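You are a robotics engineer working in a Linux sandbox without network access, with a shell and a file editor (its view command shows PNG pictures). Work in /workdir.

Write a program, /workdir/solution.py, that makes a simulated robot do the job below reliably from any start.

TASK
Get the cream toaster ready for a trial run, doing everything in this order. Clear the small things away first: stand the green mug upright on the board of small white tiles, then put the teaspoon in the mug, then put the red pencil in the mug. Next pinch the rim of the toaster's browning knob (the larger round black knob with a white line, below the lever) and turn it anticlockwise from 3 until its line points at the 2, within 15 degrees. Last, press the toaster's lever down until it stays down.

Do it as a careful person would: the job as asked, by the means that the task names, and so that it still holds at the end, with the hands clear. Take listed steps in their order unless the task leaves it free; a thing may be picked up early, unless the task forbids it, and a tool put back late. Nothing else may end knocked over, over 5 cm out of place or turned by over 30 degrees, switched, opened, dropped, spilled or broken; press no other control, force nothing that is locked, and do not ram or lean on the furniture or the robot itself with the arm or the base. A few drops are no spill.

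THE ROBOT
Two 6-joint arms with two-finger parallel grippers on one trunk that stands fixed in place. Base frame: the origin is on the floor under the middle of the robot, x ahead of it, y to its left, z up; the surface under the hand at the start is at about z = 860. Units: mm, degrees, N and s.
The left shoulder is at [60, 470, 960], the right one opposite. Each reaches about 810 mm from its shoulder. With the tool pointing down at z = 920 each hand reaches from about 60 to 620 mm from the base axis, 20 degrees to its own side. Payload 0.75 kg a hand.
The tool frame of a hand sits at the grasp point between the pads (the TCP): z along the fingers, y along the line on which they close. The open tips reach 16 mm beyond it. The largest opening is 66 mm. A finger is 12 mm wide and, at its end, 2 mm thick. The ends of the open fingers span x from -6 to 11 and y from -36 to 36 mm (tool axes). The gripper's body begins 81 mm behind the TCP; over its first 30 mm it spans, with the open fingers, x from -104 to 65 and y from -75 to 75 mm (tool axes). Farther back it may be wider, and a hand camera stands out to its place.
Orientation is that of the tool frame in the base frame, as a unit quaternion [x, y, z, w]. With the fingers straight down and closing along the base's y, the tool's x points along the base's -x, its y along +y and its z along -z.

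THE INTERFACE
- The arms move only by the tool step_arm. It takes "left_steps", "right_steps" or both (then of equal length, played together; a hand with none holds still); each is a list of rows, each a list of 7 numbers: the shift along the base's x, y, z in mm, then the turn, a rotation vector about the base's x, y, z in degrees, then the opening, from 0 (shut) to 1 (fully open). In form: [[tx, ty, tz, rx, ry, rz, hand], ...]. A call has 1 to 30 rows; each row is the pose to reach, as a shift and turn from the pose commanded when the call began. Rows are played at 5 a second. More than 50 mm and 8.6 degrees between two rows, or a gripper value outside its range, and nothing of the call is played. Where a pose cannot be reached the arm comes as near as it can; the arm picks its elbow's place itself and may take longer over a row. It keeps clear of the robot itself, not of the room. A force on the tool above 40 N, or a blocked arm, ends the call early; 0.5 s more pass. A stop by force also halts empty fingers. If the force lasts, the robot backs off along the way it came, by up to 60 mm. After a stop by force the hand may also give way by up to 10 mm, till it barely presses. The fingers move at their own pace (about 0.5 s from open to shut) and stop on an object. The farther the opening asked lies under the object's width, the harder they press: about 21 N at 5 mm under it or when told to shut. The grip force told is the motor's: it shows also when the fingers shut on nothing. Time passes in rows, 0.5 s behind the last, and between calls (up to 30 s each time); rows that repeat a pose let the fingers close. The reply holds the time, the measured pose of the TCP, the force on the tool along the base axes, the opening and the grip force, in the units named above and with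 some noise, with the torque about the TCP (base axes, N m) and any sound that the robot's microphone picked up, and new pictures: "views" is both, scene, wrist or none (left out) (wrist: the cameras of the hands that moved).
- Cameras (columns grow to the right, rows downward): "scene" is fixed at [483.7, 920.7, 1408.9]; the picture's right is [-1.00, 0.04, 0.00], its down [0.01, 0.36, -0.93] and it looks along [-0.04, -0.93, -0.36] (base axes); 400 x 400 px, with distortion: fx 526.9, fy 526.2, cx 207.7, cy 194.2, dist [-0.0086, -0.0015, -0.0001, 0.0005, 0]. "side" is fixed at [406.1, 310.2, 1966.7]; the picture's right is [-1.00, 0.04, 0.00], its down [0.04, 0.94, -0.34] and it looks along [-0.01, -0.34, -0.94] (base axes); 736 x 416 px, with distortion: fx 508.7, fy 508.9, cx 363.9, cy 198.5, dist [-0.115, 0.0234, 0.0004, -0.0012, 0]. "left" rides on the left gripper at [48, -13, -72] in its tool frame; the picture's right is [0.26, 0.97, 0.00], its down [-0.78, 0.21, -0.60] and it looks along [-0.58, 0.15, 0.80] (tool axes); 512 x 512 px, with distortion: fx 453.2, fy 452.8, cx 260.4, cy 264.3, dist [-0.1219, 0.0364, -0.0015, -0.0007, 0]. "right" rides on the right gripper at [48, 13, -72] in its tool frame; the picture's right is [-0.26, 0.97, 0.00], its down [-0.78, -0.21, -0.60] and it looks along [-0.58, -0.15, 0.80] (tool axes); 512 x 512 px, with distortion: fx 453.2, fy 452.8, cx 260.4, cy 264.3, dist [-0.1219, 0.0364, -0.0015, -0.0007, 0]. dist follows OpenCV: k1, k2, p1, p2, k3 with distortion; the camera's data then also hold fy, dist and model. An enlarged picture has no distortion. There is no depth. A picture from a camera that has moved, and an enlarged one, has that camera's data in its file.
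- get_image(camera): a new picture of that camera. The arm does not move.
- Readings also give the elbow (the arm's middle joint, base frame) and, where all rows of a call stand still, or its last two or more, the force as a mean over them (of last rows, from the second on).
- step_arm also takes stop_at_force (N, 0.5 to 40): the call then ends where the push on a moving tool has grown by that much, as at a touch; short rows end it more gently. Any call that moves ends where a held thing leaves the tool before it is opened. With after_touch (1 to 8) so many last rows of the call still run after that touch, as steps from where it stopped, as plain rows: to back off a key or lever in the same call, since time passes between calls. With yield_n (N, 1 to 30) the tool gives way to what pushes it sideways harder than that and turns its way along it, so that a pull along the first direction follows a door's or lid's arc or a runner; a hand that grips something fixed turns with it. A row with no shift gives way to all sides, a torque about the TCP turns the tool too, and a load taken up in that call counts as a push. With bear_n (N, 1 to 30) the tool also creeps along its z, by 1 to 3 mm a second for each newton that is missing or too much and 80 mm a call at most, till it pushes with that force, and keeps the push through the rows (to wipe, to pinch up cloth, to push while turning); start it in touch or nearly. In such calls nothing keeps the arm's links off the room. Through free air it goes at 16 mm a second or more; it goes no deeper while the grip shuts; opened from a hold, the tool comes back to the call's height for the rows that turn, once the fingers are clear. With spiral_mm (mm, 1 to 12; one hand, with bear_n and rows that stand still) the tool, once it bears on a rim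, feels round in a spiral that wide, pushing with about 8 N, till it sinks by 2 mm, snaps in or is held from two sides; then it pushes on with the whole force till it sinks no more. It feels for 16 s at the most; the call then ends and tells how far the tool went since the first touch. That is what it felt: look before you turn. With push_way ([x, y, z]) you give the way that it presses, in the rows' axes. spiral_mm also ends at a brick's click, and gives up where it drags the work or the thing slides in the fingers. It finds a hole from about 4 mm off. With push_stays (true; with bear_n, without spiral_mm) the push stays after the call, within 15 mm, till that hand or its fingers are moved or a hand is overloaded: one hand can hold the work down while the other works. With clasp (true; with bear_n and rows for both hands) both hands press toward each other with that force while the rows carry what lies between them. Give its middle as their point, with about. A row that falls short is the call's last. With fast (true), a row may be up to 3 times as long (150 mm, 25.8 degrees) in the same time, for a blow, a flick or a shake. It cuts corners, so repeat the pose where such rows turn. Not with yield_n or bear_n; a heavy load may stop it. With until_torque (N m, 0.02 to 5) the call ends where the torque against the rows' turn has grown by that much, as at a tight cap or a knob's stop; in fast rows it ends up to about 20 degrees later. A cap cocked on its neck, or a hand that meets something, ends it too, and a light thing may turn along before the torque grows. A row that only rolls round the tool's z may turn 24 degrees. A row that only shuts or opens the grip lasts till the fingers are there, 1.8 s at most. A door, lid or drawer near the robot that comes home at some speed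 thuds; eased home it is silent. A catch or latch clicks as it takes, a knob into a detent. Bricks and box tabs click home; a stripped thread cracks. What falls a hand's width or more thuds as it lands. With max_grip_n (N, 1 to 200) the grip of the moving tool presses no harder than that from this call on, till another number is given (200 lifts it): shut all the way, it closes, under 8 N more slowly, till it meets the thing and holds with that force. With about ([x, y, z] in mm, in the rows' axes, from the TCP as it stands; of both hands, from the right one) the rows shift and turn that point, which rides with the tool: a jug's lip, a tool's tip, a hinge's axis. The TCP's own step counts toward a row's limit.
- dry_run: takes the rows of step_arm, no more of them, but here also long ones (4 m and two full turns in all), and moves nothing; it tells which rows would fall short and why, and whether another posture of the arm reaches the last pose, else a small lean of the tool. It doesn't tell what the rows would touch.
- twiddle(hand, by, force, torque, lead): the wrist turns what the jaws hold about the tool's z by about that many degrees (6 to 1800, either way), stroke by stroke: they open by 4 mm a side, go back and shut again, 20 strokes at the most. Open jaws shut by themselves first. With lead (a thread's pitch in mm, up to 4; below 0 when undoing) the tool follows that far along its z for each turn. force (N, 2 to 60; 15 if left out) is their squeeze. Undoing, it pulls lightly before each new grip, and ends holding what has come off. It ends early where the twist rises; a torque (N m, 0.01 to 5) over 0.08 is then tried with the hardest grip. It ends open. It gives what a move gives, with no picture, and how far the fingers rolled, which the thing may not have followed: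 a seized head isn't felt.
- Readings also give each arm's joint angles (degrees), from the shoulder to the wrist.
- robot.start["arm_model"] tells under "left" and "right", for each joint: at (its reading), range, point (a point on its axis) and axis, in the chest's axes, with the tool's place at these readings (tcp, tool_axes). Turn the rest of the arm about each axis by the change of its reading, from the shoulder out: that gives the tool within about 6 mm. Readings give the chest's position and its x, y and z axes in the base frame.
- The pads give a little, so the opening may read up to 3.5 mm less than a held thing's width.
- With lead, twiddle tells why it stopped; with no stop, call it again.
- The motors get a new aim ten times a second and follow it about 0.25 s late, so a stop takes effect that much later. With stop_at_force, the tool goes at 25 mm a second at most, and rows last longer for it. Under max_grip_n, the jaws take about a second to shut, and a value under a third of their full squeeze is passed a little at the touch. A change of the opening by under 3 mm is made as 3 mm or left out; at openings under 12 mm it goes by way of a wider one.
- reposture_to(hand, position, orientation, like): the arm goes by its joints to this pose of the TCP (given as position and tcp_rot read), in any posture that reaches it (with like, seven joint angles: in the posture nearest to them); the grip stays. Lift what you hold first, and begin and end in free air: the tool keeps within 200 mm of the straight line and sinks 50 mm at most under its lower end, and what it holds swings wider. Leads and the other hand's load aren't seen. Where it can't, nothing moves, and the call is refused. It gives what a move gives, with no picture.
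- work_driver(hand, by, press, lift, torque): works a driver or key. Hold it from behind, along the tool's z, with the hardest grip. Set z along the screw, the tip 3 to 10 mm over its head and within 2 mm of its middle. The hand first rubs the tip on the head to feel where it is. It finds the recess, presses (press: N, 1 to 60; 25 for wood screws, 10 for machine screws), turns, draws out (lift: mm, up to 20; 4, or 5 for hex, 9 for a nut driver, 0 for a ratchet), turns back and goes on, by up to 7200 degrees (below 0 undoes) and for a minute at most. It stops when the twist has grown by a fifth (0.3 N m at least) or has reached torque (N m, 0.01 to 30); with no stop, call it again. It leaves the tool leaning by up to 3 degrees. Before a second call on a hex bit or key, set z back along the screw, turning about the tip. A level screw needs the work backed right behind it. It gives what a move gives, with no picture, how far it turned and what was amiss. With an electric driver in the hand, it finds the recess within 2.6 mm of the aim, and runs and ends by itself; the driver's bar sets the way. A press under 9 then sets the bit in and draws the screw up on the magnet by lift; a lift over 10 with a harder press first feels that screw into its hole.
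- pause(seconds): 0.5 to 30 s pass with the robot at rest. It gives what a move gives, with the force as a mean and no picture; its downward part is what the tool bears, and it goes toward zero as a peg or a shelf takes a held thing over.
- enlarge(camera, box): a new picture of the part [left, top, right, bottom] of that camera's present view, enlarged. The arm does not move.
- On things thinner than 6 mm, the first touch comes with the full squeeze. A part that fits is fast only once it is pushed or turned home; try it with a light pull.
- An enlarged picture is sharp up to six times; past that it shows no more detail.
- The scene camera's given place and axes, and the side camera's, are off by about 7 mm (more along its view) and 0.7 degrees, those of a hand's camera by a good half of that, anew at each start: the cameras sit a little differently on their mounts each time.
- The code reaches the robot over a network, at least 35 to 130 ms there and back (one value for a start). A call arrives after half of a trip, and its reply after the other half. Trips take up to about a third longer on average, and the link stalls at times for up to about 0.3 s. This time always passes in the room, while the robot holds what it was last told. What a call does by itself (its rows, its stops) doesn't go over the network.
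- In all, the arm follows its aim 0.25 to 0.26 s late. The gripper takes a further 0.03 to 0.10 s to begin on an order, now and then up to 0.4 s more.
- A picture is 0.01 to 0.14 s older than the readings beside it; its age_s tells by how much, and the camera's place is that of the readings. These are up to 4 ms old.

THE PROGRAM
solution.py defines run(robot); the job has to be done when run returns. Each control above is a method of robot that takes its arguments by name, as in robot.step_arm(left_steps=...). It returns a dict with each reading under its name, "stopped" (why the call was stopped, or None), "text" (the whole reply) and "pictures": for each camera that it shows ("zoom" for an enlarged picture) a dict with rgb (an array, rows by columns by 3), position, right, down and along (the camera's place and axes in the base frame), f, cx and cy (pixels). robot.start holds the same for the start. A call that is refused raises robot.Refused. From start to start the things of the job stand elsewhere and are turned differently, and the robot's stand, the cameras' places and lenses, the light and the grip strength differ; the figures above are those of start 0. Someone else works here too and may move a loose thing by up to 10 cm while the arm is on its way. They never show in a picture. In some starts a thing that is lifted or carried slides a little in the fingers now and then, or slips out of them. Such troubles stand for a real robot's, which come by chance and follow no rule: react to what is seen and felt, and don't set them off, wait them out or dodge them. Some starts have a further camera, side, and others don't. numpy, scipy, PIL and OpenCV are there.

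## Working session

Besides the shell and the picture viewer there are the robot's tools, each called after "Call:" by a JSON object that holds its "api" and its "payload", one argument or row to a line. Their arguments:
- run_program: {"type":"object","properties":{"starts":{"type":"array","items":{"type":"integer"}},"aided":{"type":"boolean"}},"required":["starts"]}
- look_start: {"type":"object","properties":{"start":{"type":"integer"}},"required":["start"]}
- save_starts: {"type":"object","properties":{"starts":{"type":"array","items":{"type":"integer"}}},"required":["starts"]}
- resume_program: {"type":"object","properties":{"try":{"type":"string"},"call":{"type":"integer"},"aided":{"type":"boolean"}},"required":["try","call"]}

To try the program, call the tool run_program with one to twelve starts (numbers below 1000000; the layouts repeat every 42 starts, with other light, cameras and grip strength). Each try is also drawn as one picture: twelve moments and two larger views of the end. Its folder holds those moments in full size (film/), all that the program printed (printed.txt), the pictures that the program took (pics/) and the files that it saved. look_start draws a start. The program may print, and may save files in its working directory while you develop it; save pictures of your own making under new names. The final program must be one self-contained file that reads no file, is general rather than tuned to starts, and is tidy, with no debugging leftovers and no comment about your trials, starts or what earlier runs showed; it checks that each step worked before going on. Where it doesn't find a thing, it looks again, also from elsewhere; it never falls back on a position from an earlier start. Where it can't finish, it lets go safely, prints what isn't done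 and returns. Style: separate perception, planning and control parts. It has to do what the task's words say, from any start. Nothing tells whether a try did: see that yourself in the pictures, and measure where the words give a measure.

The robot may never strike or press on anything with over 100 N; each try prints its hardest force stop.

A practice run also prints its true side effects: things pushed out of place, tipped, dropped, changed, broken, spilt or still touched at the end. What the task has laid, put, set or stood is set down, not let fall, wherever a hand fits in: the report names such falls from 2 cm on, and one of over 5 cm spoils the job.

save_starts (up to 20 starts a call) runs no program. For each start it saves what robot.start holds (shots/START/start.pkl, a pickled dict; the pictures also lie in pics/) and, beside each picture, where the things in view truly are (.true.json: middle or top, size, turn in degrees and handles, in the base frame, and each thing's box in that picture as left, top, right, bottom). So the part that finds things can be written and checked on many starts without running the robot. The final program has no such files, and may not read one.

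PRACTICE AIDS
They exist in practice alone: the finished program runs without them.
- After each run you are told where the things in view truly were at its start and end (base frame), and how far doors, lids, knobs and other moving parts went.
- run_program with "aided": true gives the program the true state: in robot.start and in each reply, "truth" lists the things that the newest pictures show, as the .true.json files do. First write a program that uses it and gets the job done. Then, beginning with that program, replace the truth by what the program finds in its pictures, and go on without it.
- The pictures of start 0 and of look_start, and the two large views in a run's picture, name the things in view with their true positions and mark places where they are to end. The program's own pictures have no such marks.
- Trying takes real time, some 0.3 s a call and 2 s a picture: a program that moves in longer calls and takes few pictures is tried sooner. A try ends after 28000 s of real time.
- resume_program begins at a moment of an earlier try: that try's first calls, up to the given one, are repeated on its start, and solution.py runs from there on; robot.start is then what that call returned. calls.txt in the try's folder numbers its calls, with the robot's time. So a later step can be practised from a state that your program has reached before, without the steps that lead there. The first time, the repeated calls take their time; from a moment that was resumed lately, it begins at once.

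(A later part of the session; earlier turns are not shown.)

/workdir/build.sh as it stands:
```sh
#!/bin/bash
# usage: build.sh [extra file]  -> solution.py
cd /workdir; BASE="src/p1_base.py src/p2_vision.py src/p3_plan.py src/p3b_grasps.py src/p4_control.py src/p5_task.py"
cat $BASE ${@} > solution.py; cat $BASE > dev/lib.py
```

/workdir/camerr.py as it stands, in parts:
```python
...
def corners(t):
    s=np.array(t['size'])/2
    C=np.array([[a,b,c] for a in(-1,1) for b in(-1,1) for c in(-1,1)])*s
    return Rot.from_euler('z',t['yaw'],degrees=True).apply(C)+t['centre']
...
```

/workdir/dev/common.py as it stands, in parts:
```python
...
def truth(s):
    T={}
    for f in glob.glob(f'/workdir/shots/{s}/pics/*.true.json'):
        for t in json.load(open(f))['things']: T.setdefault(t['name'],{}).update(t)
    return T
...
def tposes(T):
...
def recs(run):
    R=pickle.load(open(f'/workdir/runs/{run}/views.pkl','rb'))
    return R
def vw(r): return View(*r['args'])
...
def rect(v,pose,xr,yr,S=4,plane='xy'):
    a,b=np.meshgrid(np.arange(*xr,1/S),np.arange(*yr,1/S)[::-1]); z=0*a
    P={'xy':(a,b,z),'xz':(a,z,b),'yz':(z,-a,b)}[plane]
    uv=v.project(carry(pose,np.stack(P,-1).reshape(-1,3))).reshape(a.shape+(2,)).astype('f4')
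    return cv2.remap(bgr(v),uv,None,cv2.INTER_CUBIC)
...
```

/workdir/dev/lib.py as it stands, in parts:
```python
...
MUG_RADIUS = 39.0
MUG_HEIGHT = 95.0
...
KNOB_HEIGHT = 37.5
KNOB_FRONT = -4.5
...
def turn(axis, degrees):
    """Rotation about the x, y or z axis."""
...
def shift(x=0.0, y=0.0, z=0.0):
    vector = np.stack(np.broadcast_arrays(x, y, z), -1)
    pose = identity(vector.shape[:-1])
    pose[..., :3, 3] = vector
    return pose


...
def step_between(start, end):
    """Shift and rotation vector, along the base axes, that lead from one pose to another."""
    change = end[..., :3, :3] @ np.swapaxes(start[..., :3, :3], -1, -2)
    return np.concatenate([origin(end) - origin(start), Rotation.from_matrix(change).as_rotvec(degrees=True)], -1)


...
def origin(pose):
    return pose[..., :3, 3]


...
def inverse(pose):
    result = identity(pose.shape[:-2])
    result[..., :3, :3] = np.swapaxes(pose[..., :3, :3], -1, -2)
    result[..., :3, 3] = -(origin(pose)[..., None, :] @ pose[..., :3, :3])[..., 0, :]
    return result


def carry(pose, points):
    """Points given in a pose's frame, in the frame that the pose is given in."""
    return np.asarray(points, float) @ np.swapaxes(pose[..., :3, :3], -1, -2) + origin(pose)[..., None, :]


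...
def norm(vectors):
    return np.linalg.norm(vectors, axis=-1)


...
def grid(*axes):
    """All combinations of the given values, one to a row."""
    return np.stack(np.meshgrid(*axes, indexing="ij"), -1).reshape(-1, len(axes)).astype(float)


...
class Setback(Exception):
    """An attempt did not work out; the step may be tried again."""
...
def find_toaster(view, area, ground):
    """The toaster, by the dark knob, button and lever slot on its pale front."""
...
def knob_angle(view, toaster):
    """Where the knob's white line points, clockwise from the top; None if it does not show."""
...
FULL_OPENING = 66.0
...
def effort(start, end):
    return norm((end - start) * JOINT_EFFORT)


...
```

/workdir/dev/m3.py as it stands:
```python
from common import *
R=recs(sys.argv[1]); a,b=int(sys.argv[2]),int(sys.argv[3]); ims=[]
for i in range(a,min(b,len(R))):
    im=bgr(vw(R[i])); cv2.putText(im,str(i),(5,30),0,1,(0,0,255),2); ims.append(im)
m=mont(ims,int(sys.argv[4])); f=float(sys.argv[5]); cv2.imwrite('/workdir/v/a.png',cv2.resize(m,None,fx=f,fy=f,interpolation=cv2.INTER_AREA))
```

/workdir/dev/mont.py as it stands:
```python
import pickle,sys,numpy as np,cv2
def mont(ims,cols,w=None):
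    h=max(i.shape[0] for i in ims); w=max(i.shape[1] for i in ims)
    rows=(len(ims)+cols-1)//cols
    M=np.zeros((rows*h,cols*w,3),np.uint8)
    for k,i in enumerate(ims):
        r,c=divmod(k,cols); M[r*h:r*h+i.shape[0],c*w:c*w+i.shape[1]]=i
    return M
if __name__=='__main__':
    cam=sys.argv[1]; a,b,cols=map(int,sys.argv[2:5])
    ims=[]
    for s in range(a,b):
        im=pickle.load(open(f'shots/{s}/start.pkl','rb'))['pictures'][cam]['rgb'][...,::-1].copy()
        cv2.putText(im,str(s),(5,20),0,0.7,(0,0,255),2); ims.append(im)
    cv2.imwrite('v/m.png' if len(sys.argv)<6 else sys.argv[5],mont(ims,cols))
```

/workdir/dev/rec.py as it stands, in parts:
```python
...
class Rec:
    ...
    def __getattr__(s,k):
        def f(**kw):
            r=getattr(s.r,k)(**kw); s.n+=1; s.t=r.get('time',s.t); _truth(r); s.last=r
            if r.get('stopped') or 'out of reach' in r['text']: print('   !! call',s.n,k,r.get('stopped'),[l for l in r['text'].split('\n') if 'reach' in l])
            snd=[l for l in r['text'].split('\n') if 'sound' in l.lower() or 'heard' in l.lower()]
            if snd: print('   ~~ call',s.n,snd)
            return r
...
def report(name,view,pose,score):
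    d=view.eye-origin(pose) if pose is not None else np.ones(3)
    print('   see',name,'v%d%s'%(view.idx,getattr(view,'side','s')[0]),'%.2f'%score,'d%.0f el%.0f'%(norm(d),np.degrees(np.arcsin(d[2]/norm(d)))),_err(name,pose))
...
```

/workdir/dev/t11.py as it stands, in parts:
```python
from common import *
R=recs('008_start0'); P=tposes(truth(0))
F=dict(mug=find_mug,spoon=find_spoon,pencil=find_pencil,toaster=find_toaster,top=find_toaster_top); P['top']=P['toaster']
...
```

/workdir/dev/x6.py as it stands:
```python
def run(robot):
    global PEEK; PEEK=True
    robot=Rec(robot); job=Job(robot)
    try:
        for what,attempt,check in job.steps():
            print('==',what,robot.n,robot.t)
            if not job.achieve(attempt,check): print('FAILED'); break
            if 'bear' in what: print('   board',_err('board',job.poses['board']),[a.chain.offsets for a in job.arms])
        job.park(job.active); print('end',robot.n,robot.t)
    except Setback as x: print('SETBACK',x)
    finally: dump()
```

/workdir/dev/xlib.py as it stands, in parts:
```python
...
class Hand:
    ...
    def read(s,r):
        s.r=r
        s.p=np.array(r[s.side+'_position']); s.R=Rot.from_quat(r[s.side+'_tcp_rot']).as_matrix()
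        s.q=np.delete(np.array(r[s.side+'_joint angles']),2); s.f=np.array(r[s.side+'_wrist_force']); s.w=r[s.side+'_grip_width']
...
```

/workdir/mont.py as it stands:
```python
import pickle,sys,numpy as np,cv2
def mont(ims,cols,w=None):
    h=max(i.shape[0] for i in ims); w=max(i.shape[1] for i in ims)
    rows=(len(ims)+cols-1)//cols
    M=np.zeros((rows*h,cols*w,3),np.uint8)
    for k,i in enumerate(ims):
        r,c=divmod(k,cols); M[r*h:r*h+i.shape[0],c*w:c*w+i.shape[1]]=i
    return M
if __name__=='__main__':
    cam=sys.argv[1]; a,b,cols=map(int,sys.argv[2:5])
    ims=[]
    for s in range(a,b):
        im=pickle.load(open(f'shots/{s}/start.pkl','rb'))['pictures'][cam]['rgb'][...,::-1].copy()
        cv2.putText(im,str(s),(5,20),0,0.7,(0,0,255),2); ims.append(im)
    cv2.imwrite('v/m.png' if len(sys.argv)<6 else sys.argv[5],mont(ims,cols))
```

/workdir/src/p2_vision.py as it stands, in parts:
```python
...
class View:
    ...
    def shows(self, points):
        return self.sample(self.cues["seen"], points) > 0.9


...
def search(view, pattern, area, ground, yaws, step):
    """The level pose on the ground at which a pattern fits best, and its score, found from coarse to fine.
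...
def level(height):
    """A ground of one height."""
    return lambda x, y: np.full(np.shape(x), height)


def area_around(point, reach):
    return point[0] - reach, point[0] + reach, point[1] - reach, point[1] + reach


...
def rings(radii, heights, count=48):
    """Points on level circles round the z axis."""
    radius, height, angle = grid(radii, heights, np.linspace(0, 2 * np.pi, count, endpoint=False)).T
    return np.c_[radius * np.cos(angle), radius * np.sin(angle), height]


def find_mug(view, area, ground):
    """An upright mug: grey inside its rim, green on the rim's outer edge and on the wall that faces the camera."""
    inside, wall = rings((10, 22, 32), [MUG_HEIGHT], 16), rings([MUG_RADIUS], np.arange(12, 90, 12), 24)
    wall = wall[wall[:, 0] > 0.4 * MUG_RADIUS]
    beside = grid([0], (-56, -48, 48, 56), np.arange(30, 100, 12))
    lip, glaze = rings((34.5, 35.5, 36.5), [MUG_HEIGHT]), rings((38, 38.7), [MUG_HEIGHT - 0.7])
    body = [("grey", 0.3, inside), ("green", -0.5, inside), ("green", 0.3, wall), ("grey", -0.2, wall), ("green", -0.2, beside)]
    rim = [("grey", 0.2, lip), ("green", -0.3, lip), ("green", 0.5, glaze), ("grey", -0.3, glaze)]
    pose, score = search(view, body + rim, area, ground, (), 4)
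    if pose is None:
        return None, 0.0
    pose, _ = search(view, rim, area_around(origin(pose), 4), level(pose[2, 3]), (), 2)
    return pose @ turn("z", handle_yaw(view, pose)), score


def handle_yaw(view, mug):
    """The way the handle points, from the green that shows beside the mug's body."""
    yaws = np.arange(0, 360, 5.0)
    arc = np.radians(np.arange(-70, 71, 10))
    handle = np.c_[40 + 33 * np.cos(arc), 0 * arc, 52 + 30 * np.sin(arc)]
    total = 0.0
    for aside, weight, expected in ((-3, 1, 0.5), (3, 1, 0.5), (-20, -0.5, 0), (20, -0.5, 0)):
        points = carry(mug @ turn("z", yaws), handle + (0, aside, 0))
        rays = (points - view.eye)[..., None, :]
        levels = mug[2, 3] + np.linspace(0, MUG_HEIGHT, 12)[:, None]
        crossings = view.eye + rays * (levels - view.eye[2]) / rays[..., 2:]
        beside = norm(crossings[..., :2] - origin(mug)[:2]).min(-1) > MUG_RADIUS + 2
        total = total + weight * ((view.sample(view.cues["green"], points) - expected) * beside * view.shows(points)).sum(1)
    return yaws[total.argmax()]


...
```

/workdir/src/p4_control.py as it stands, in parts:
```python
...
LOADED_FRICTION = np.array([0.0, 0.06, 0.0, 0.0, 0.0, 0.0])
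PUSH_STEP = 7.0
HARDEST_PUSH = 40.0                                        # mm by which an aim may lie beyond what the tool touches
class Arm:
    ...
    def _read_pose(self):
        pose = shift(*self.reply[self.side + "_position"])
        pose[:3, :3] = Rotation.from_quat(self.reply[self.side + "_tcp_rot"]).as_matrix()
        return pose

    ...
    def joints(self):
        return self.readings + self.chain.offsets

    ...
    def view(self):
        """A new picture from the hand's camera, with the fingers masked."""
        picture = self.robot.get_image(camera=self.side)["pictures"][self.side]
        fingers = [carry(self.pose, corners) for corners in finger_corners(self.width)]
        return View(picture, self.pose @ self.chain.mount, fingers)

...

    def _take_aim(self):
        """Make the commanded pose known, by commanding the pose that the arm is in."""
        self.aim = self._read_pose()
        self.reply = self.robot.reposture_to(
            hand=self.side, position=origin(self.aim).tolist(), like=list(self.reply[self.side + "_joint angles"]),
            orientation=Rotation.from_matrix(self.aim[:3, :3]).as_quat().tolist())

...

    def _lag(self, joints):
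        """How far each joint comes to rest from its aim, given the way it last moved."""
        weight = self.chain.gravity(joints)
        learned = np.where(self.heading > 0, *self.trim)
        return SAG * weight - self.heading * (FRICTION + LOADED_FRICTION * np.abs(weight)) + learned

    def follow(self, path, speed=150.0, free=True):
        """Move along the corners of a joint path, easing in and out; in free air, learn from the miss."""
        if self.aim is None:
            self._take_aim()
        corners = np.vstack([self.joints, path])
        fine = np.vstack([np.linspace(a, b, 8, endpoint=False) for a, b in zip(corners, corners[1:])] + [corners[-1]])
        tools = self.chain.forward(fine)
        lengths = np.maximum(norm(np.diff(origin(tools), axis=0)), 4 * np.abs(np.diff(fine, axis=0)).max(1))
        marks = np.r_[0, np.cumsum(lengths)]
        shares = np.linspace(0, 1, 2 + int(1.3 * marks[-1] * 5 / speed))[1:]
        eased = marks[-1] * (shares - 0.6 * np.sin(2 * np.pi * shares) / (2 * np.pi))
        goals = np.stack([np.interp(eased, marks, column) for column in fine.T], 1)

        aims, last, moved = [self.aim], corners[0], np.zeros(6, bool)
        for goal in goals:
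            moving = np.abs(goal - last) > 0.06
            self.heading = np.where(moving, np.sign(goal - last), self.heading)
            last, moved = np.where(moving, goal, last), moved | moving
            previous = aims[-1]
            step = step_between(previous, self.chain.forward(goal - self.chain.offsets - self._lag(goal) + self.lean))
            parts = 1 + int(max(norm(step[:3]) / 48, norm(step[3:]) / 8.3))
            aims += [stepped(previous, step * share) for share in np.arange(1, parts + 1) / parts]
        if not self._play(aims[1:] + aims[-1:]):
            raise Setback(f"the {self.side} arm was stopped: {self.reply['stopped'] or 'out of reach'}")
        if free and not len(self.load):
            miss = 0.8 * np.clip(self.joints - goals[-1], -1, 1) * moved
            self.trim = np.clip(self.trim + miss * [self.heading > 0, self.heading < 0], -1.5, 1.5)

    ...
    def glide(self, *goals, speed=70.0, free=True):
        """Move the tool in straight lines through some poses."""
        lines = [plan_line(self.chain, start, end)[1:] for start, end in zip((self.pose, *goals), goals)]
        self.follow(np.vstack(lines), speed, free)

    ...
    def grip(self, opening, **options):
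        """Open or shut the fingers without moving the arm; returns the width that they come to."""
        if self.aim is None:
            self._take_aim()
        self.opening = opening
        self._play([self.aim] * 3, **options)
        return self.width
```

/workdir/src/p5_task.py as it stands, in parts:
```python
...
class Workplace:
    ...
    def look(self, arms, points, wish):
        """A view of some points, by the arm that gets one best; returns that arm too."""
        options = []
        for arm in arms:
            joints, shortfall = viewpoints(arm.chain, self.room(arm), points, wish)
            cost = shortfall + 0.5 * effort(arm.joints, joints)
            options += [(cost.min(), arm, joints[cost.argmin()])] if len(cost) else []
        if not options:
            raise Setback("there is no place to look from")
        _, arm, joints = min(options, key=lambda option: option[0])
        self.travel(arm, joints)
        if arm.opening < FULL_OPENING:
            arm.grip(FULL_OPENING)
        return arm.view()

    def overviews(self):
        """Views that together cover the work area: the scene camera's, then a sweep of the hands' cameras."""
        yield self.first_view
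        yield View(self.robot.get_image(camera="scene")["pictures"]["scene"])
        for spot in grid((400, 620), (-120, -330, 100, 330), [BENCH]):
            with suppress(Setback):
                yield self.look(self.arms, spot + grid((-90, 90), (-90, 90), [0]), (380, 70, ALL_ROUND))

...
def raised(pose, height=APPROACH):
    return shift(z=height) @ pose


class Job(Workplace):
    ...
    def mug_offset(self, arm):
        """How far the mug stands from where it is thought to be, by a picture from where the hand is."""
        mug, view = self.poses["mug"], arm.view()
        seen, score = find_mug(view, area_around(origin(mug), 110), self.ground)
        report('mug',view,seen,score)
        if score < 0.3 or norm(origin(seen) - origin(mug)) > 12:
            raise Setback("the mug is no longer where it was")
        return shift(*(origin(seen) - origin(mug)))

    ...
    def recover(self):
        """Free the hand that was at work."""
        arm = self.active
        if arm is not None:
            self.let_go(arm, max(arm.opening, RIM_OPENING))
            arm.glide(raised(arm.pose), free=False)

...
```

```bash
cd /workdir && python - <<'E'
p='src/p4_control.py'; s=open(p).read()
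old=s[s.index('    def _take_aim('):s.index('    def _lag(')]
new='''    def _reposture(self, aim):
        """Command a pose by way of the joints, in the posture that the arm is in."""
        try:
            self.reply = self.robot.reposture_to(
                hand=self.side, position=origin(aim).tolist(), like=list(self.reply[self.side + "_joint angles"]),
                orientation=Rotation.from_matrix(aim[:3, :3]).as_quat().tolist())
        except self.robot.Refused as refusal:
            raise Setback(f"the {self.side} arm was refused a move: {refusal}") from refusal
        self.aim = None if self.reply["stopped"] else aim

    def _known_aim(self):
        """The commanded pose; if it is not known, the pose that the arm is in is commanded first."""
        for _ in range(3):
            if self.aim is None:
                self._reposture(self._read_pose())
        return self._read_pose() if self.aim is None else self.aim

    def _play(self, aims, **options):
        """Play commanded poses as rows.

        The friction of a stretched arm can read as too much force. After such a stop the arm takes one short
        step by its joints, too short to press hard, and goes on only if nothing was in the way.
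        """
        aims, stops = np.array(aims), 0
        while len(aims):
            part = aims[:30]
            rows = np.c_[step_between(self._known_aim(), part), np.full(len(part), self.opening / FULL_OPENING)]
            self.reply = self.robot.step_arm(**{self.side + "_steps": rows.tolist()}, views="none", **options)
            trouble = self.reply["stopped"] or "out of reach" in self.reply["text"]
            self.aim, stops = None if trouble else part[-1], stops + bool(trouble)
            done = len(part)
            if trouble:
                if "force on the tool" not in str(trouble) or stops > 12:
                    raise Setback(f"the {self.side} arm was stopped: {self.reply['stopped'] or 'out of reach'}")
                gaps = norm(step_between(self._read_pose(), part) * (1, 1, 1, 3, 3, 3))
                done = gaps.argmin() + 1
                while done < len(part) and gaps[done] < SHORT_STEP:
                    done += 1
                done += done < len(part) and gaps[done - 1] < SHORT_STEP / 2
                self._reposture(part[done - 1])
                if self.aim is None or norm(origin(self._read_pose()) - origin(self.aim)) > 25:
                    raise Setback(f"something is in the way of the {self.side} arm")
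            aims = aims[done:]

'''
s=s.replace(old,new)
s=s.replace('''        if self.aim is None:
            self._take_aim()
        corners''','''        aims = [self._known_aim()]
        corners''').replace("aims, last, moved = [self.aim], corners[0], np.zeros(6, bool)","last, moved = corners[0], np.zeros(6, bool)")
s=s.replace('''        if not self._play(aims[1:] + aims[-1:]):
            raise Setback(f"the {self.side} arm was stopped: {self.reply['stopped'] or 'out of reach'}")
''','''        self._play(aims[1:] + aims[-1:])
''')
s=s.replace('''        if self.aim is None:
            self._take_aim()
        self.opening = opening
        self._play([self.aim] * 3, **options)''','''        self.opening = opening
        self._play([self._known_aim()] * 3, **options)''')
s=s.replace('PUSH_STEP = 7.0','SHORT_STEP = 30.0\nPUSH_STEP = 7.0')
open(p,'w').write(s)

p='src/p2_vision.py'; s=open(p).read()
old=s[s.index('def find_mug('):s.index('def handle_yaw')]
new='''def rim_pattern():
    lip, glaze = rings((34.5, 35.5, 36.5), [MUG_HEIGHT]), rings((38, 38.7), [MUG_HEIGHT - 0.7])
    return [("green", 0.5, glaze), ("grey", -0.3, glaze), ("grey", 0.2, lip), ("green", -0.3, lip)]


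def find_rim(view, mug, reach):
    """The mug's rim near a pose, even if partly hidden: the pose that fits, and the score of the part in view."""
    pattern = rim_pattern()
    pose, score = search(view, pattern, area_around(origin(mug), reach), level(mug[2, 3]), (), 2)
    return shift(*(origin(pose) - origin(mug))) @ mug, score / max(0.3, view.shows(carry(pose, pattern[0][2])).mean())


def find_mug(view, area, ground):
    """An upright mug: grey inside its rim, green on the rim's outer edge and on the wall that faces the camera."""
    inside, wall = rings((10, 22, 32), [MUG_HEIGHT], 16), rings([MUG_RADIUS], np.arange(12, 90, 12), 24)
    wall = wall[wall[:, 0] > 0.4 * MUG_RADIUS]
    beside = grid([0], (-56, -48, 48, 56), np.arange(30, 100, 12))
    body = [("grey", 0.3, inside), ("green", -0.5, inside), ("green", 0.3, wall), ("grey", -0.2, wall), ("green", -0.2, beside)]
    pose, score = search(view, body + rim_pattern(), area, ground, (), 4)
    if pose is None:
        return None, 0.0
    pose, _ = find_rim(view, pose, 4)
    return pose @ turn("z", handle_yaw(view, pose)), score


'''
s=s.replace(old,new)
open(p,'w').write(s)

p='src/p5_task.py'; s=open(p).read()
s=s.replace('''        seen, score = find_mug(view, area_around(origin(mug), 110), self.ground)
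        report('mug',view,seen,score)
        if score < 0.3 or norm(origin(seen) - origin(mug)) > 12:''','''        seen, score = find_rim(view, mug, 14)
        report('mug',view,seen,score)
        if score < 0.35:''')
s=s.replace('''            arm.glide(raised(arm.pose), free=False)''','''            with suppress(Setback):
                arm.glide(raised(arm.pose), free=False)''')
s=s.replace("cost = shortfall + 0.5 * effort(arm.joints, joints)","cost = shortfall + 0.5 * effort(arm.joints, joints) + 2 * np.maximum(55 - joints[:, 2], 0)")
open(p,'w').write(s)
E
sed -i "s/r.get('stopped'),\[l for/str(r.get('stopped'))[:75],[l for/" dev/rec.py
./build.sh dev/rec.py dev/x6.py
```

```text
(no output)
```

Call:
{"api": "run_program", "payload": {
  "starts": [18],
  "aided": true
}}

```text
start 18: the program ran to its end; ended at 335 s after 158 calls; force stops 0; side effects: none; picture: runs/013_start18/film.png
truly, at the start (base frame, mm): mug middle [613.0, 148.0, 907.0], turned -1.0 degrees; tile sample board middle [380.0, 250.0, 871.0], turned -90.0 degrees; teaspoon middle [344.0, -4.0, 867.0], turned -91.0 degrees; pencil middle [455.0, -239.0, 864.0], turned 76.0 degrees; toaster browning dial middle [511.0, -80.0, 898.0], turned to 100.0 degrees (shut 0.0, open 250.0); toaster lever middle [621.0, -50.0, 986.0], slid to -0.0 (shut 0.0, open 76.0); toaster cancel button middle [515.0, -20.0, 898.0], slid to -0.0 (shut 0.0, open 2.0)
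truly, at the end (base frame, mm): mug middle [379.0, 228.0, 930.0], turned -84.0 degrees; tile sample board middle [380.0, 250.0, 871.0], turned -90.0 degrees; teaspoon middle [399.0, 255.0, 955.0], turned -153.0 degrees; pencil middle [358.0, 247.0, 960.0], turned -21.0 degrees; toaster browning dial middle [512.0, -80.0, 898.0], turned to 37.2 degrees (shut 0.0, open 250.0); toaster lever middle [621.0, -50.0, 911.0], slid to 75.4 (shut 0.0, open 76.0); marked panel middle [380.0, 540.0, 875.0], turned -90.0 degrees; MDF panel middle [380.0, 830.0, 875.0], turned -90.0 degrees
truly, parts that move: toaster browning dial turns from 0 (shut) to 250 (open) degrees: 100 at the start, 37.2 to 100 on the way, 37.2 at the end; toaster lever slides from 0 (shut) to 76 (open) mm: -0 at the start, -0 to 76 on the way, 75.4 at the end; toaster cancel button slides from 0 (shut) to 2 (open) mm: -0 at the start, -0 to -0 on the way, -0 at the end; vacuum lifter plunger slides from 0 (shut) to 20 (open) mm: -0 at the start, -0 to -0 on the way, -0 at the end; vacuum release button slides from 0 (shut) to 4 (open) mm: -0 at the start, -0 to -0 on the way, -0 at the end
', [456.0, -239.0, 932.0], 76.0, 0)]
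   see mug v26r 0.03 d335 el67 [16.1 11.   0.   0.6]
Setback: the mug is no longer where it was.
   ~~ call 95 ['heard: thud']
   see mug v27l 0.60 d329 el69 [ 4.5 -1.3  0.   3.9]
== turning the knob to 2 100 238.3
  plan turn the knob right 30
   see toaster v28r 0.88 d276 el41 [ 6.2 -0.6  0.   0.5]
  knob 113.6689580215639
  plan turn the knob right 33
   peek at knob v29 w 41.6 F [-9.9, -9.7, 3.7] [ 0.4  0.7  0.2 -0.2  0.1 -0. ] []
  width 22.8
   ~~ call 113 ['heard: click']
   peek turned v30 w 22.8 F [-5.8, -16.8, 3.1] [-0.1 -1.  -0.3 -0.3  0.2 -0.5] []
   see toaster v31r 0.93 d277 el34 [ 5.3 -0.7  0.  -0.1]
  knob 44.99630133847803
== pressing the lever down 119 278.1
  plan press the lever right 24
  plan press the lever right 24
   peek at lever v32 w 0.0 F [1.9, 3.2, -5.9] [ 0.6  0.6  1.   0.3 -0.1 -0.1] []
   push -6.0 4.4 4.1 [ 0.5 -0.9  1.6  0.2 -0.6  0.1] [13.8, 21.0, 6.7]
   push -1.6 4.3 5.8 [ 1.2 -1.  -2.8 -0.1 -0.3 -0.3] [-10.5, -15.8, 2.3]
   push 2.8 5.0 6.3 [ 1.3 -0.9 -7.8  0.1 -0.1 -0.4] [2.4, 6.4, 11.7]
   push 7.8 5.4 6.8 [  1.2  -0.8 -13.2  -0.2  -0.5  -0. ] [2.5, 4.7, 10.7]
   push 13.2 4.1 9.9 [  1.2  -0.9 -17.3  -0.3  -0.4   0.3] [4.9, 5.5, 13.5]
   push 17.3 1.9 15.1 [  1.2  -0.8 -19.2   0.2  -0.3  -0.3] [4.1, 3.8, 13.8]
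   push 19.2 5.6 12.3 [  1.3  -0.8 -24.8   0.6  -0.1  -0.1] [7.5, 6.8, 14.6]
   push 24.8 2.0 19.0 [  1.2  -1.1 -26.7   0.2  -0.6  -0. ] [5.2, 4.9, 15.7]
   push 26.7 2.3 21.4 [ -1.6   2.  -29.    0.3  -0.5   0.5] [8.6, 9.8, 16.7]
   push 29.0 3.2 22.8 [ -1.5   2.  -32.2   0.5  -0.2   0.5] [4.9, 8.3, 16.2]
   push 32.2 3.5 24.5 [ -1.3   2.  -35.7   0.6  -0.2   0.1] [5.8, 9.2, 19.1]
   push 35.7 4.4 25.1 [ -1.3   2.1 -40.1   0.4  -0.2   0.4] [3.7, 8.9, 18.1]
   push 40.1 3.9 27.4 [ -1.2   2.2 -44.    0.5  -0.4   0.3] [5.6, 10.9, 18.5]
   push 44.0 2.9 30.8 [ -1.2   2.  -46.9   0.3  -0.2   0.3] [-0.2, 3.8, 17.6]
   push 46.9 3.9 31.6 [ -1.1   2.2 -50.9   0.   -0.2   0.1] [1.9, 7.3, 19.8]
   push 50.9 3.9 33.4 [ -1.1   1.8 -54.8   0.1  -0.3   0.1] [2.8, 10.9, 20.8]
   push 54.8 19.2 10.9 [ -1.5  -2.  -73.9  -1.2   0.9  -0.1] [-0.7, 6.2, 15.6]
   push 73.9 0.8 32.9 [ -0.8  -1.7 -74.8  -0.1  -0.2  -0.3] [-1.7, 8.9, 25.1]
   push 74.8 -0.1 38.1 [ -0.2  -1.5 -74.6   0.2  -0.3  -0.4] [-5.8, 1.5, 23.5]
   peek pushed v33 w 0.0 F [-5.8, 1.5, 23.5] [ -0.2  -1.5 -74.6   0.2  -0.3  -0.4] []
   see toaster v34r 0.91 d288 el38 [ 5.9 -2.   0.  -0.1]
  lever 75.74786823680327
end 158 335.0
```

```bash
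cd /workdir && head -60 runs/013_start18/printed.txt | cut -c1-230; cd dev; python m3.py 013_start18 13 35 6 0.5
```

```text
== getting the bearings 0 0
   hint board 0 1.0
   hint toaster 0 0.96
   see toaster v11r 0.70 d365 el53 [ 4.9 -0.8  0.  -0.8]
   board [ 5.5 -0.8  0.  -0.3] [array([ 0.1,  0. ,  0. ,  0. , -1.7,  1.2]), array([-0.6,  0. , -0.3,  1.1, -0.5,  5.3])]
== standing the mug on the tile board 33 98.9
   hint mug 0 0.68
   see mug v12l 0.76 d328 el68 [ 5.1 -0.7  0.  -1.4]
  plan carry the mug left 28
   see mug v13l 0.48 d230 el83 [ 6.  -1.9  0.  -1.4]
  width 6.0
   peek gripped v14 w 6.0 F [8.3, -3.8, 9.4]  [('mug', [613.0, 147.0, 908.0], -2.0, 0)]
   peek carried v15 w 5.3 F [17.1, -8.1, -3.1]  [('mug', [377.0, 232.0, 947.0], -84.0, 5)]
   peek down v16 w 5.5 F [5.2, -0.8, 22.3]  [('mug', [379.0, 228.0, 930.0], -84.0, 1)]
   see mug v17l 0.58 d302 el66 [ 5.4 -1.7  0.  -0.3]
== putting the teaspoon in the mug 56 141.5
   hint spoon 0 0.65
   see spoon v18l 0.91 d237 el81 [ 4.   0.7  0.  -0.1]
  plan put the spoon in the mug left 23
   peek on bench v19 w 36.6 F [5.5, -2.4, 16.7] [-1.2  0.1  0.6 -0.4 -0.2 -0.3] [('teaspoon', [344.0, -4.0, 867.0], -91.0, 0)]
  width 8.1
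   peek lifted v20 w 8.1 F [-0.8, -0.2, -8.5]  [('teaspoon', [345.0, -4.0, 937.0], -89.0, 1)]
   see mug v21l 0.26 d327 el81 [ 4.5 -2.2  0.  -0.3]
Setback: the mug is no longer where it was.
   ~~ call 73 ['heard: thud']
   see mug v22l 0.67 d299 el68 [ 4.5 -3.   0.   0.6]
== putting the pencil in the mug 77 180.7
   hint pencil 0 0.47
   see pencil v23r 0.63 d258 el77 [  0.2 -18.2   0.    0.1]
  plan put the pencil in the mug right 28
   peek on bench v24 w 36.6 F [1.9, -0.2, 16.1] [-0.1  0.6  1.   0.1 -0.   0.1] [('pencil', [455.0, -239.0, 864.0], 76.0, 0)]
  width 6.7
   peek lifted v25 w 6.7 F [1.0, 0.7, -8.2]  [('pencil', [456.0, -239.0, 932.0], 76.0, 0)]
   see mug v26r 0.03 d335 el67 [16.1 11.   0.   0.6]
Setback: the mug is no longer where it was.
   ~~ call 95 ['heard: thud']
   see mug v27l 0.60 d329 el69 [ 4.5 -1.3  0.   3.9]
== turning the knob to 2 100 238.3
  plan turn the knob right 30
   see toaster v28r 0.88 d276 el41 [ 6.2 -0.6  0.   0.5]
  knob 113.6689580215639
  plan turn the knob right 33
   peek at knob v29 w 41.6 F [-9.9, -9.7, 3.7] [ 0.4  0.7  0.2 -0.2  0.1 -0. ] []
  width 22.8
   ~~ call 113 ['heard: click']
   peek turned v30 w 22.8 F [-5.8, -16.8, 3.1] [-0.1 -1.  -0.3 -0.3  0.2 -0.5] []
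   see toaster v31r 0.93 d277 el34 [ 5.3 -0.7  0.  -0.1]
  knob 44.99630133847803
== pressing the lever down 119 278.1
  plan press the lever right 24
  plan press the lever right 24
   peek at lever v32 w 0.0 F [1.9, 3.2, -5.9] [ 0.6  0.6  1.   0.3 -0.1 -0.1] []
   push -6.0 4.4 4.1 [ 0.5 -0.9  1.6  0.2 -0.6  0.1] [13.8, 21.0, 6.7]
   push -1.6 4.3 5.8 [ 1.2 -1.  -2.8 -0.1 -0.3 -0.3] [-10.5, -15.8, 2.3]
   push 2.8 5.0 6.3 [ 1.3 -0.9 -7.8  0.1 -0.1 -0.4] [2.4, 6.4, 11.7]
   push 7.8 5.4 6.8 [  1.2  -0.8 -13.2  -0.2  -0.5  -0. ] [2.5, 4.7, 10.7]
   push 13.2 4.1 9.9 [  1.2  -0.9 -17.3  -0.3  -0.4   0.3] [4.9, 5.5, 13.5]
   push 17.3 1.9 15.1 [  1.2  -0.8 -19.2   0.2  -0.3  -0.3] [4.1, 3.8, 13.8]
   push 19.2 5.6 12.3 [  1.3  -0.8 -24.8   0.6  -0.1  -0.1] [7.5, 6.8, 14.6]
   push 24.8 2.0 19.0 [  1.2  -1.1 -26.7   0.2  -0.6  -0. ] [5.2, 4.9, 15.7]
```

View /workdir/v/a.png

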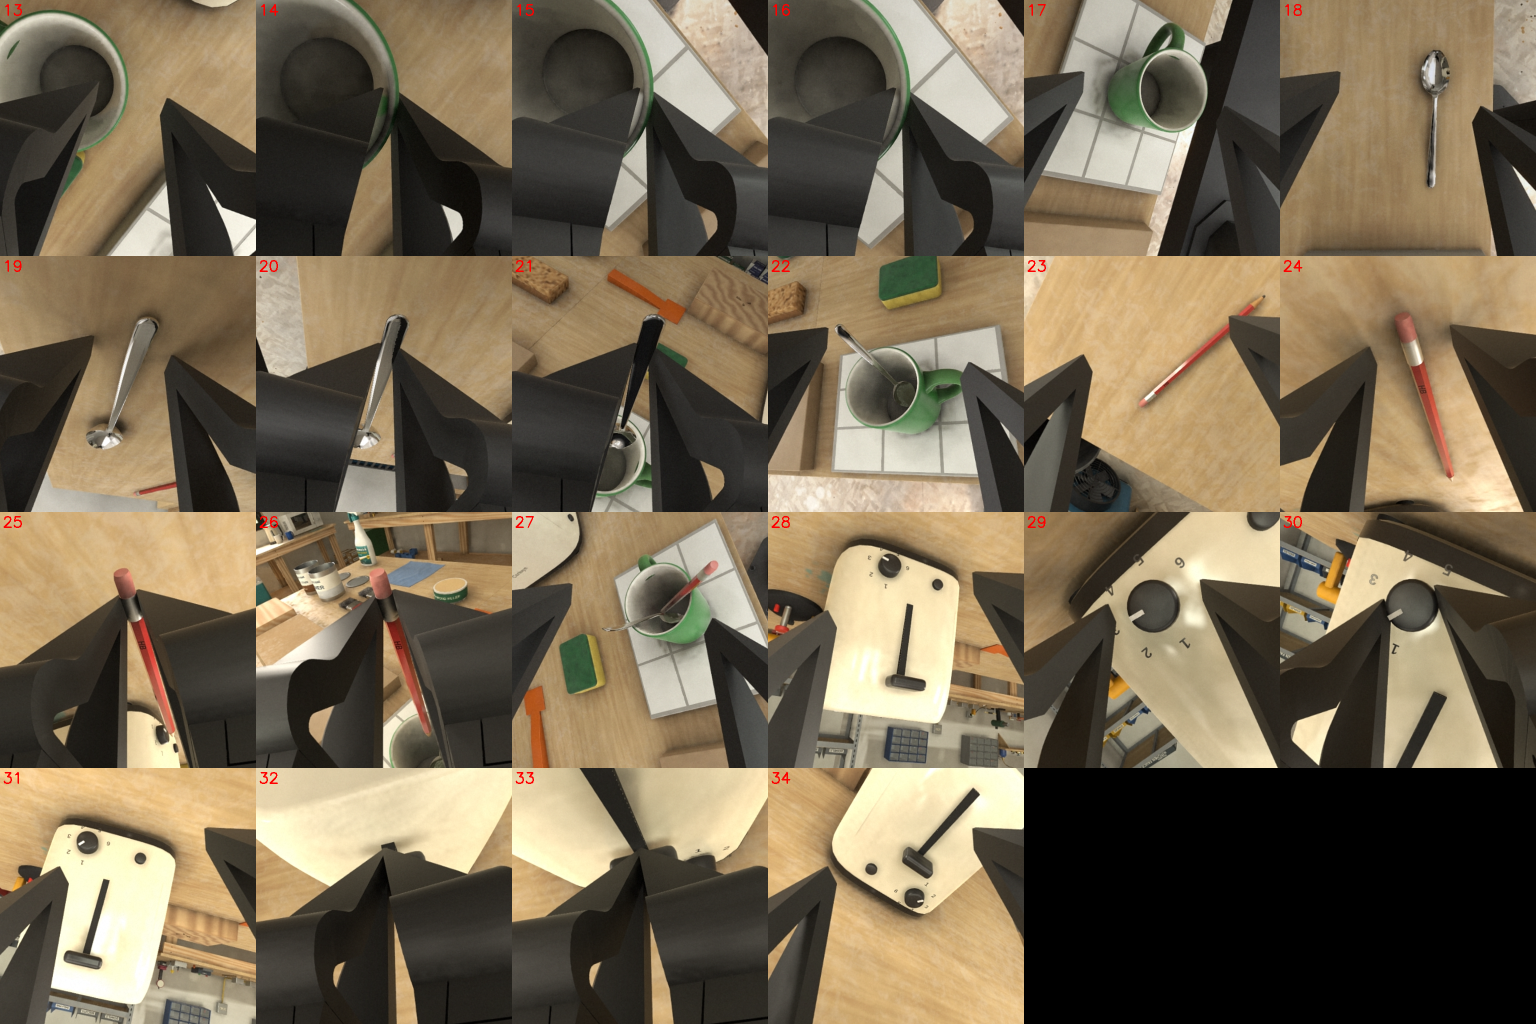

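```bash
cd /workdir/dev; cat > m4.py <<'E'
from common import *
ims=[]
for run,idx in (('013_start18',(28,31,34,29,30)),('008_start0',(17,18,20))):
    R=recs(run); P=tposes(truth(int(run.split('start')[1])))
    for i in idx:
        v=vw(R[i]); t,sc=find_toaster(v,area_around(origin(P['toaster']),30),level(860.)) if i not in(29,30) else (T28,0)
        if i==28: T28=t
        im=rect(v,t@shift(KNOB_FRONT,0,KNOB_HEIGHT),(-24,24),(-24,24),8,'yz'); cv2.circle(im,(192,192),int(11.3*8),(0,0,255),1); cv2.circle(im,(192,192),2,(0,0,255),-1)
        e=carry(inverse(t),[v.eye])[0]-(0,0,37.5); cv2.putText(im,'%d el%.0f az%.0f a%s'%(i,np.degrees(np.arcsin(e[2]/norm(e))),np.degrees(np.arctan2(-e[1],-e[0])),np.round(knob_angle(v,t) or -1)),(5,20),0,.6,(255,0,0),2); ims.append(im)
cv2.imwrite('/workdir/v/a.png',mont(ims,4))
E
python m4.py
```

```text
(no output)
```

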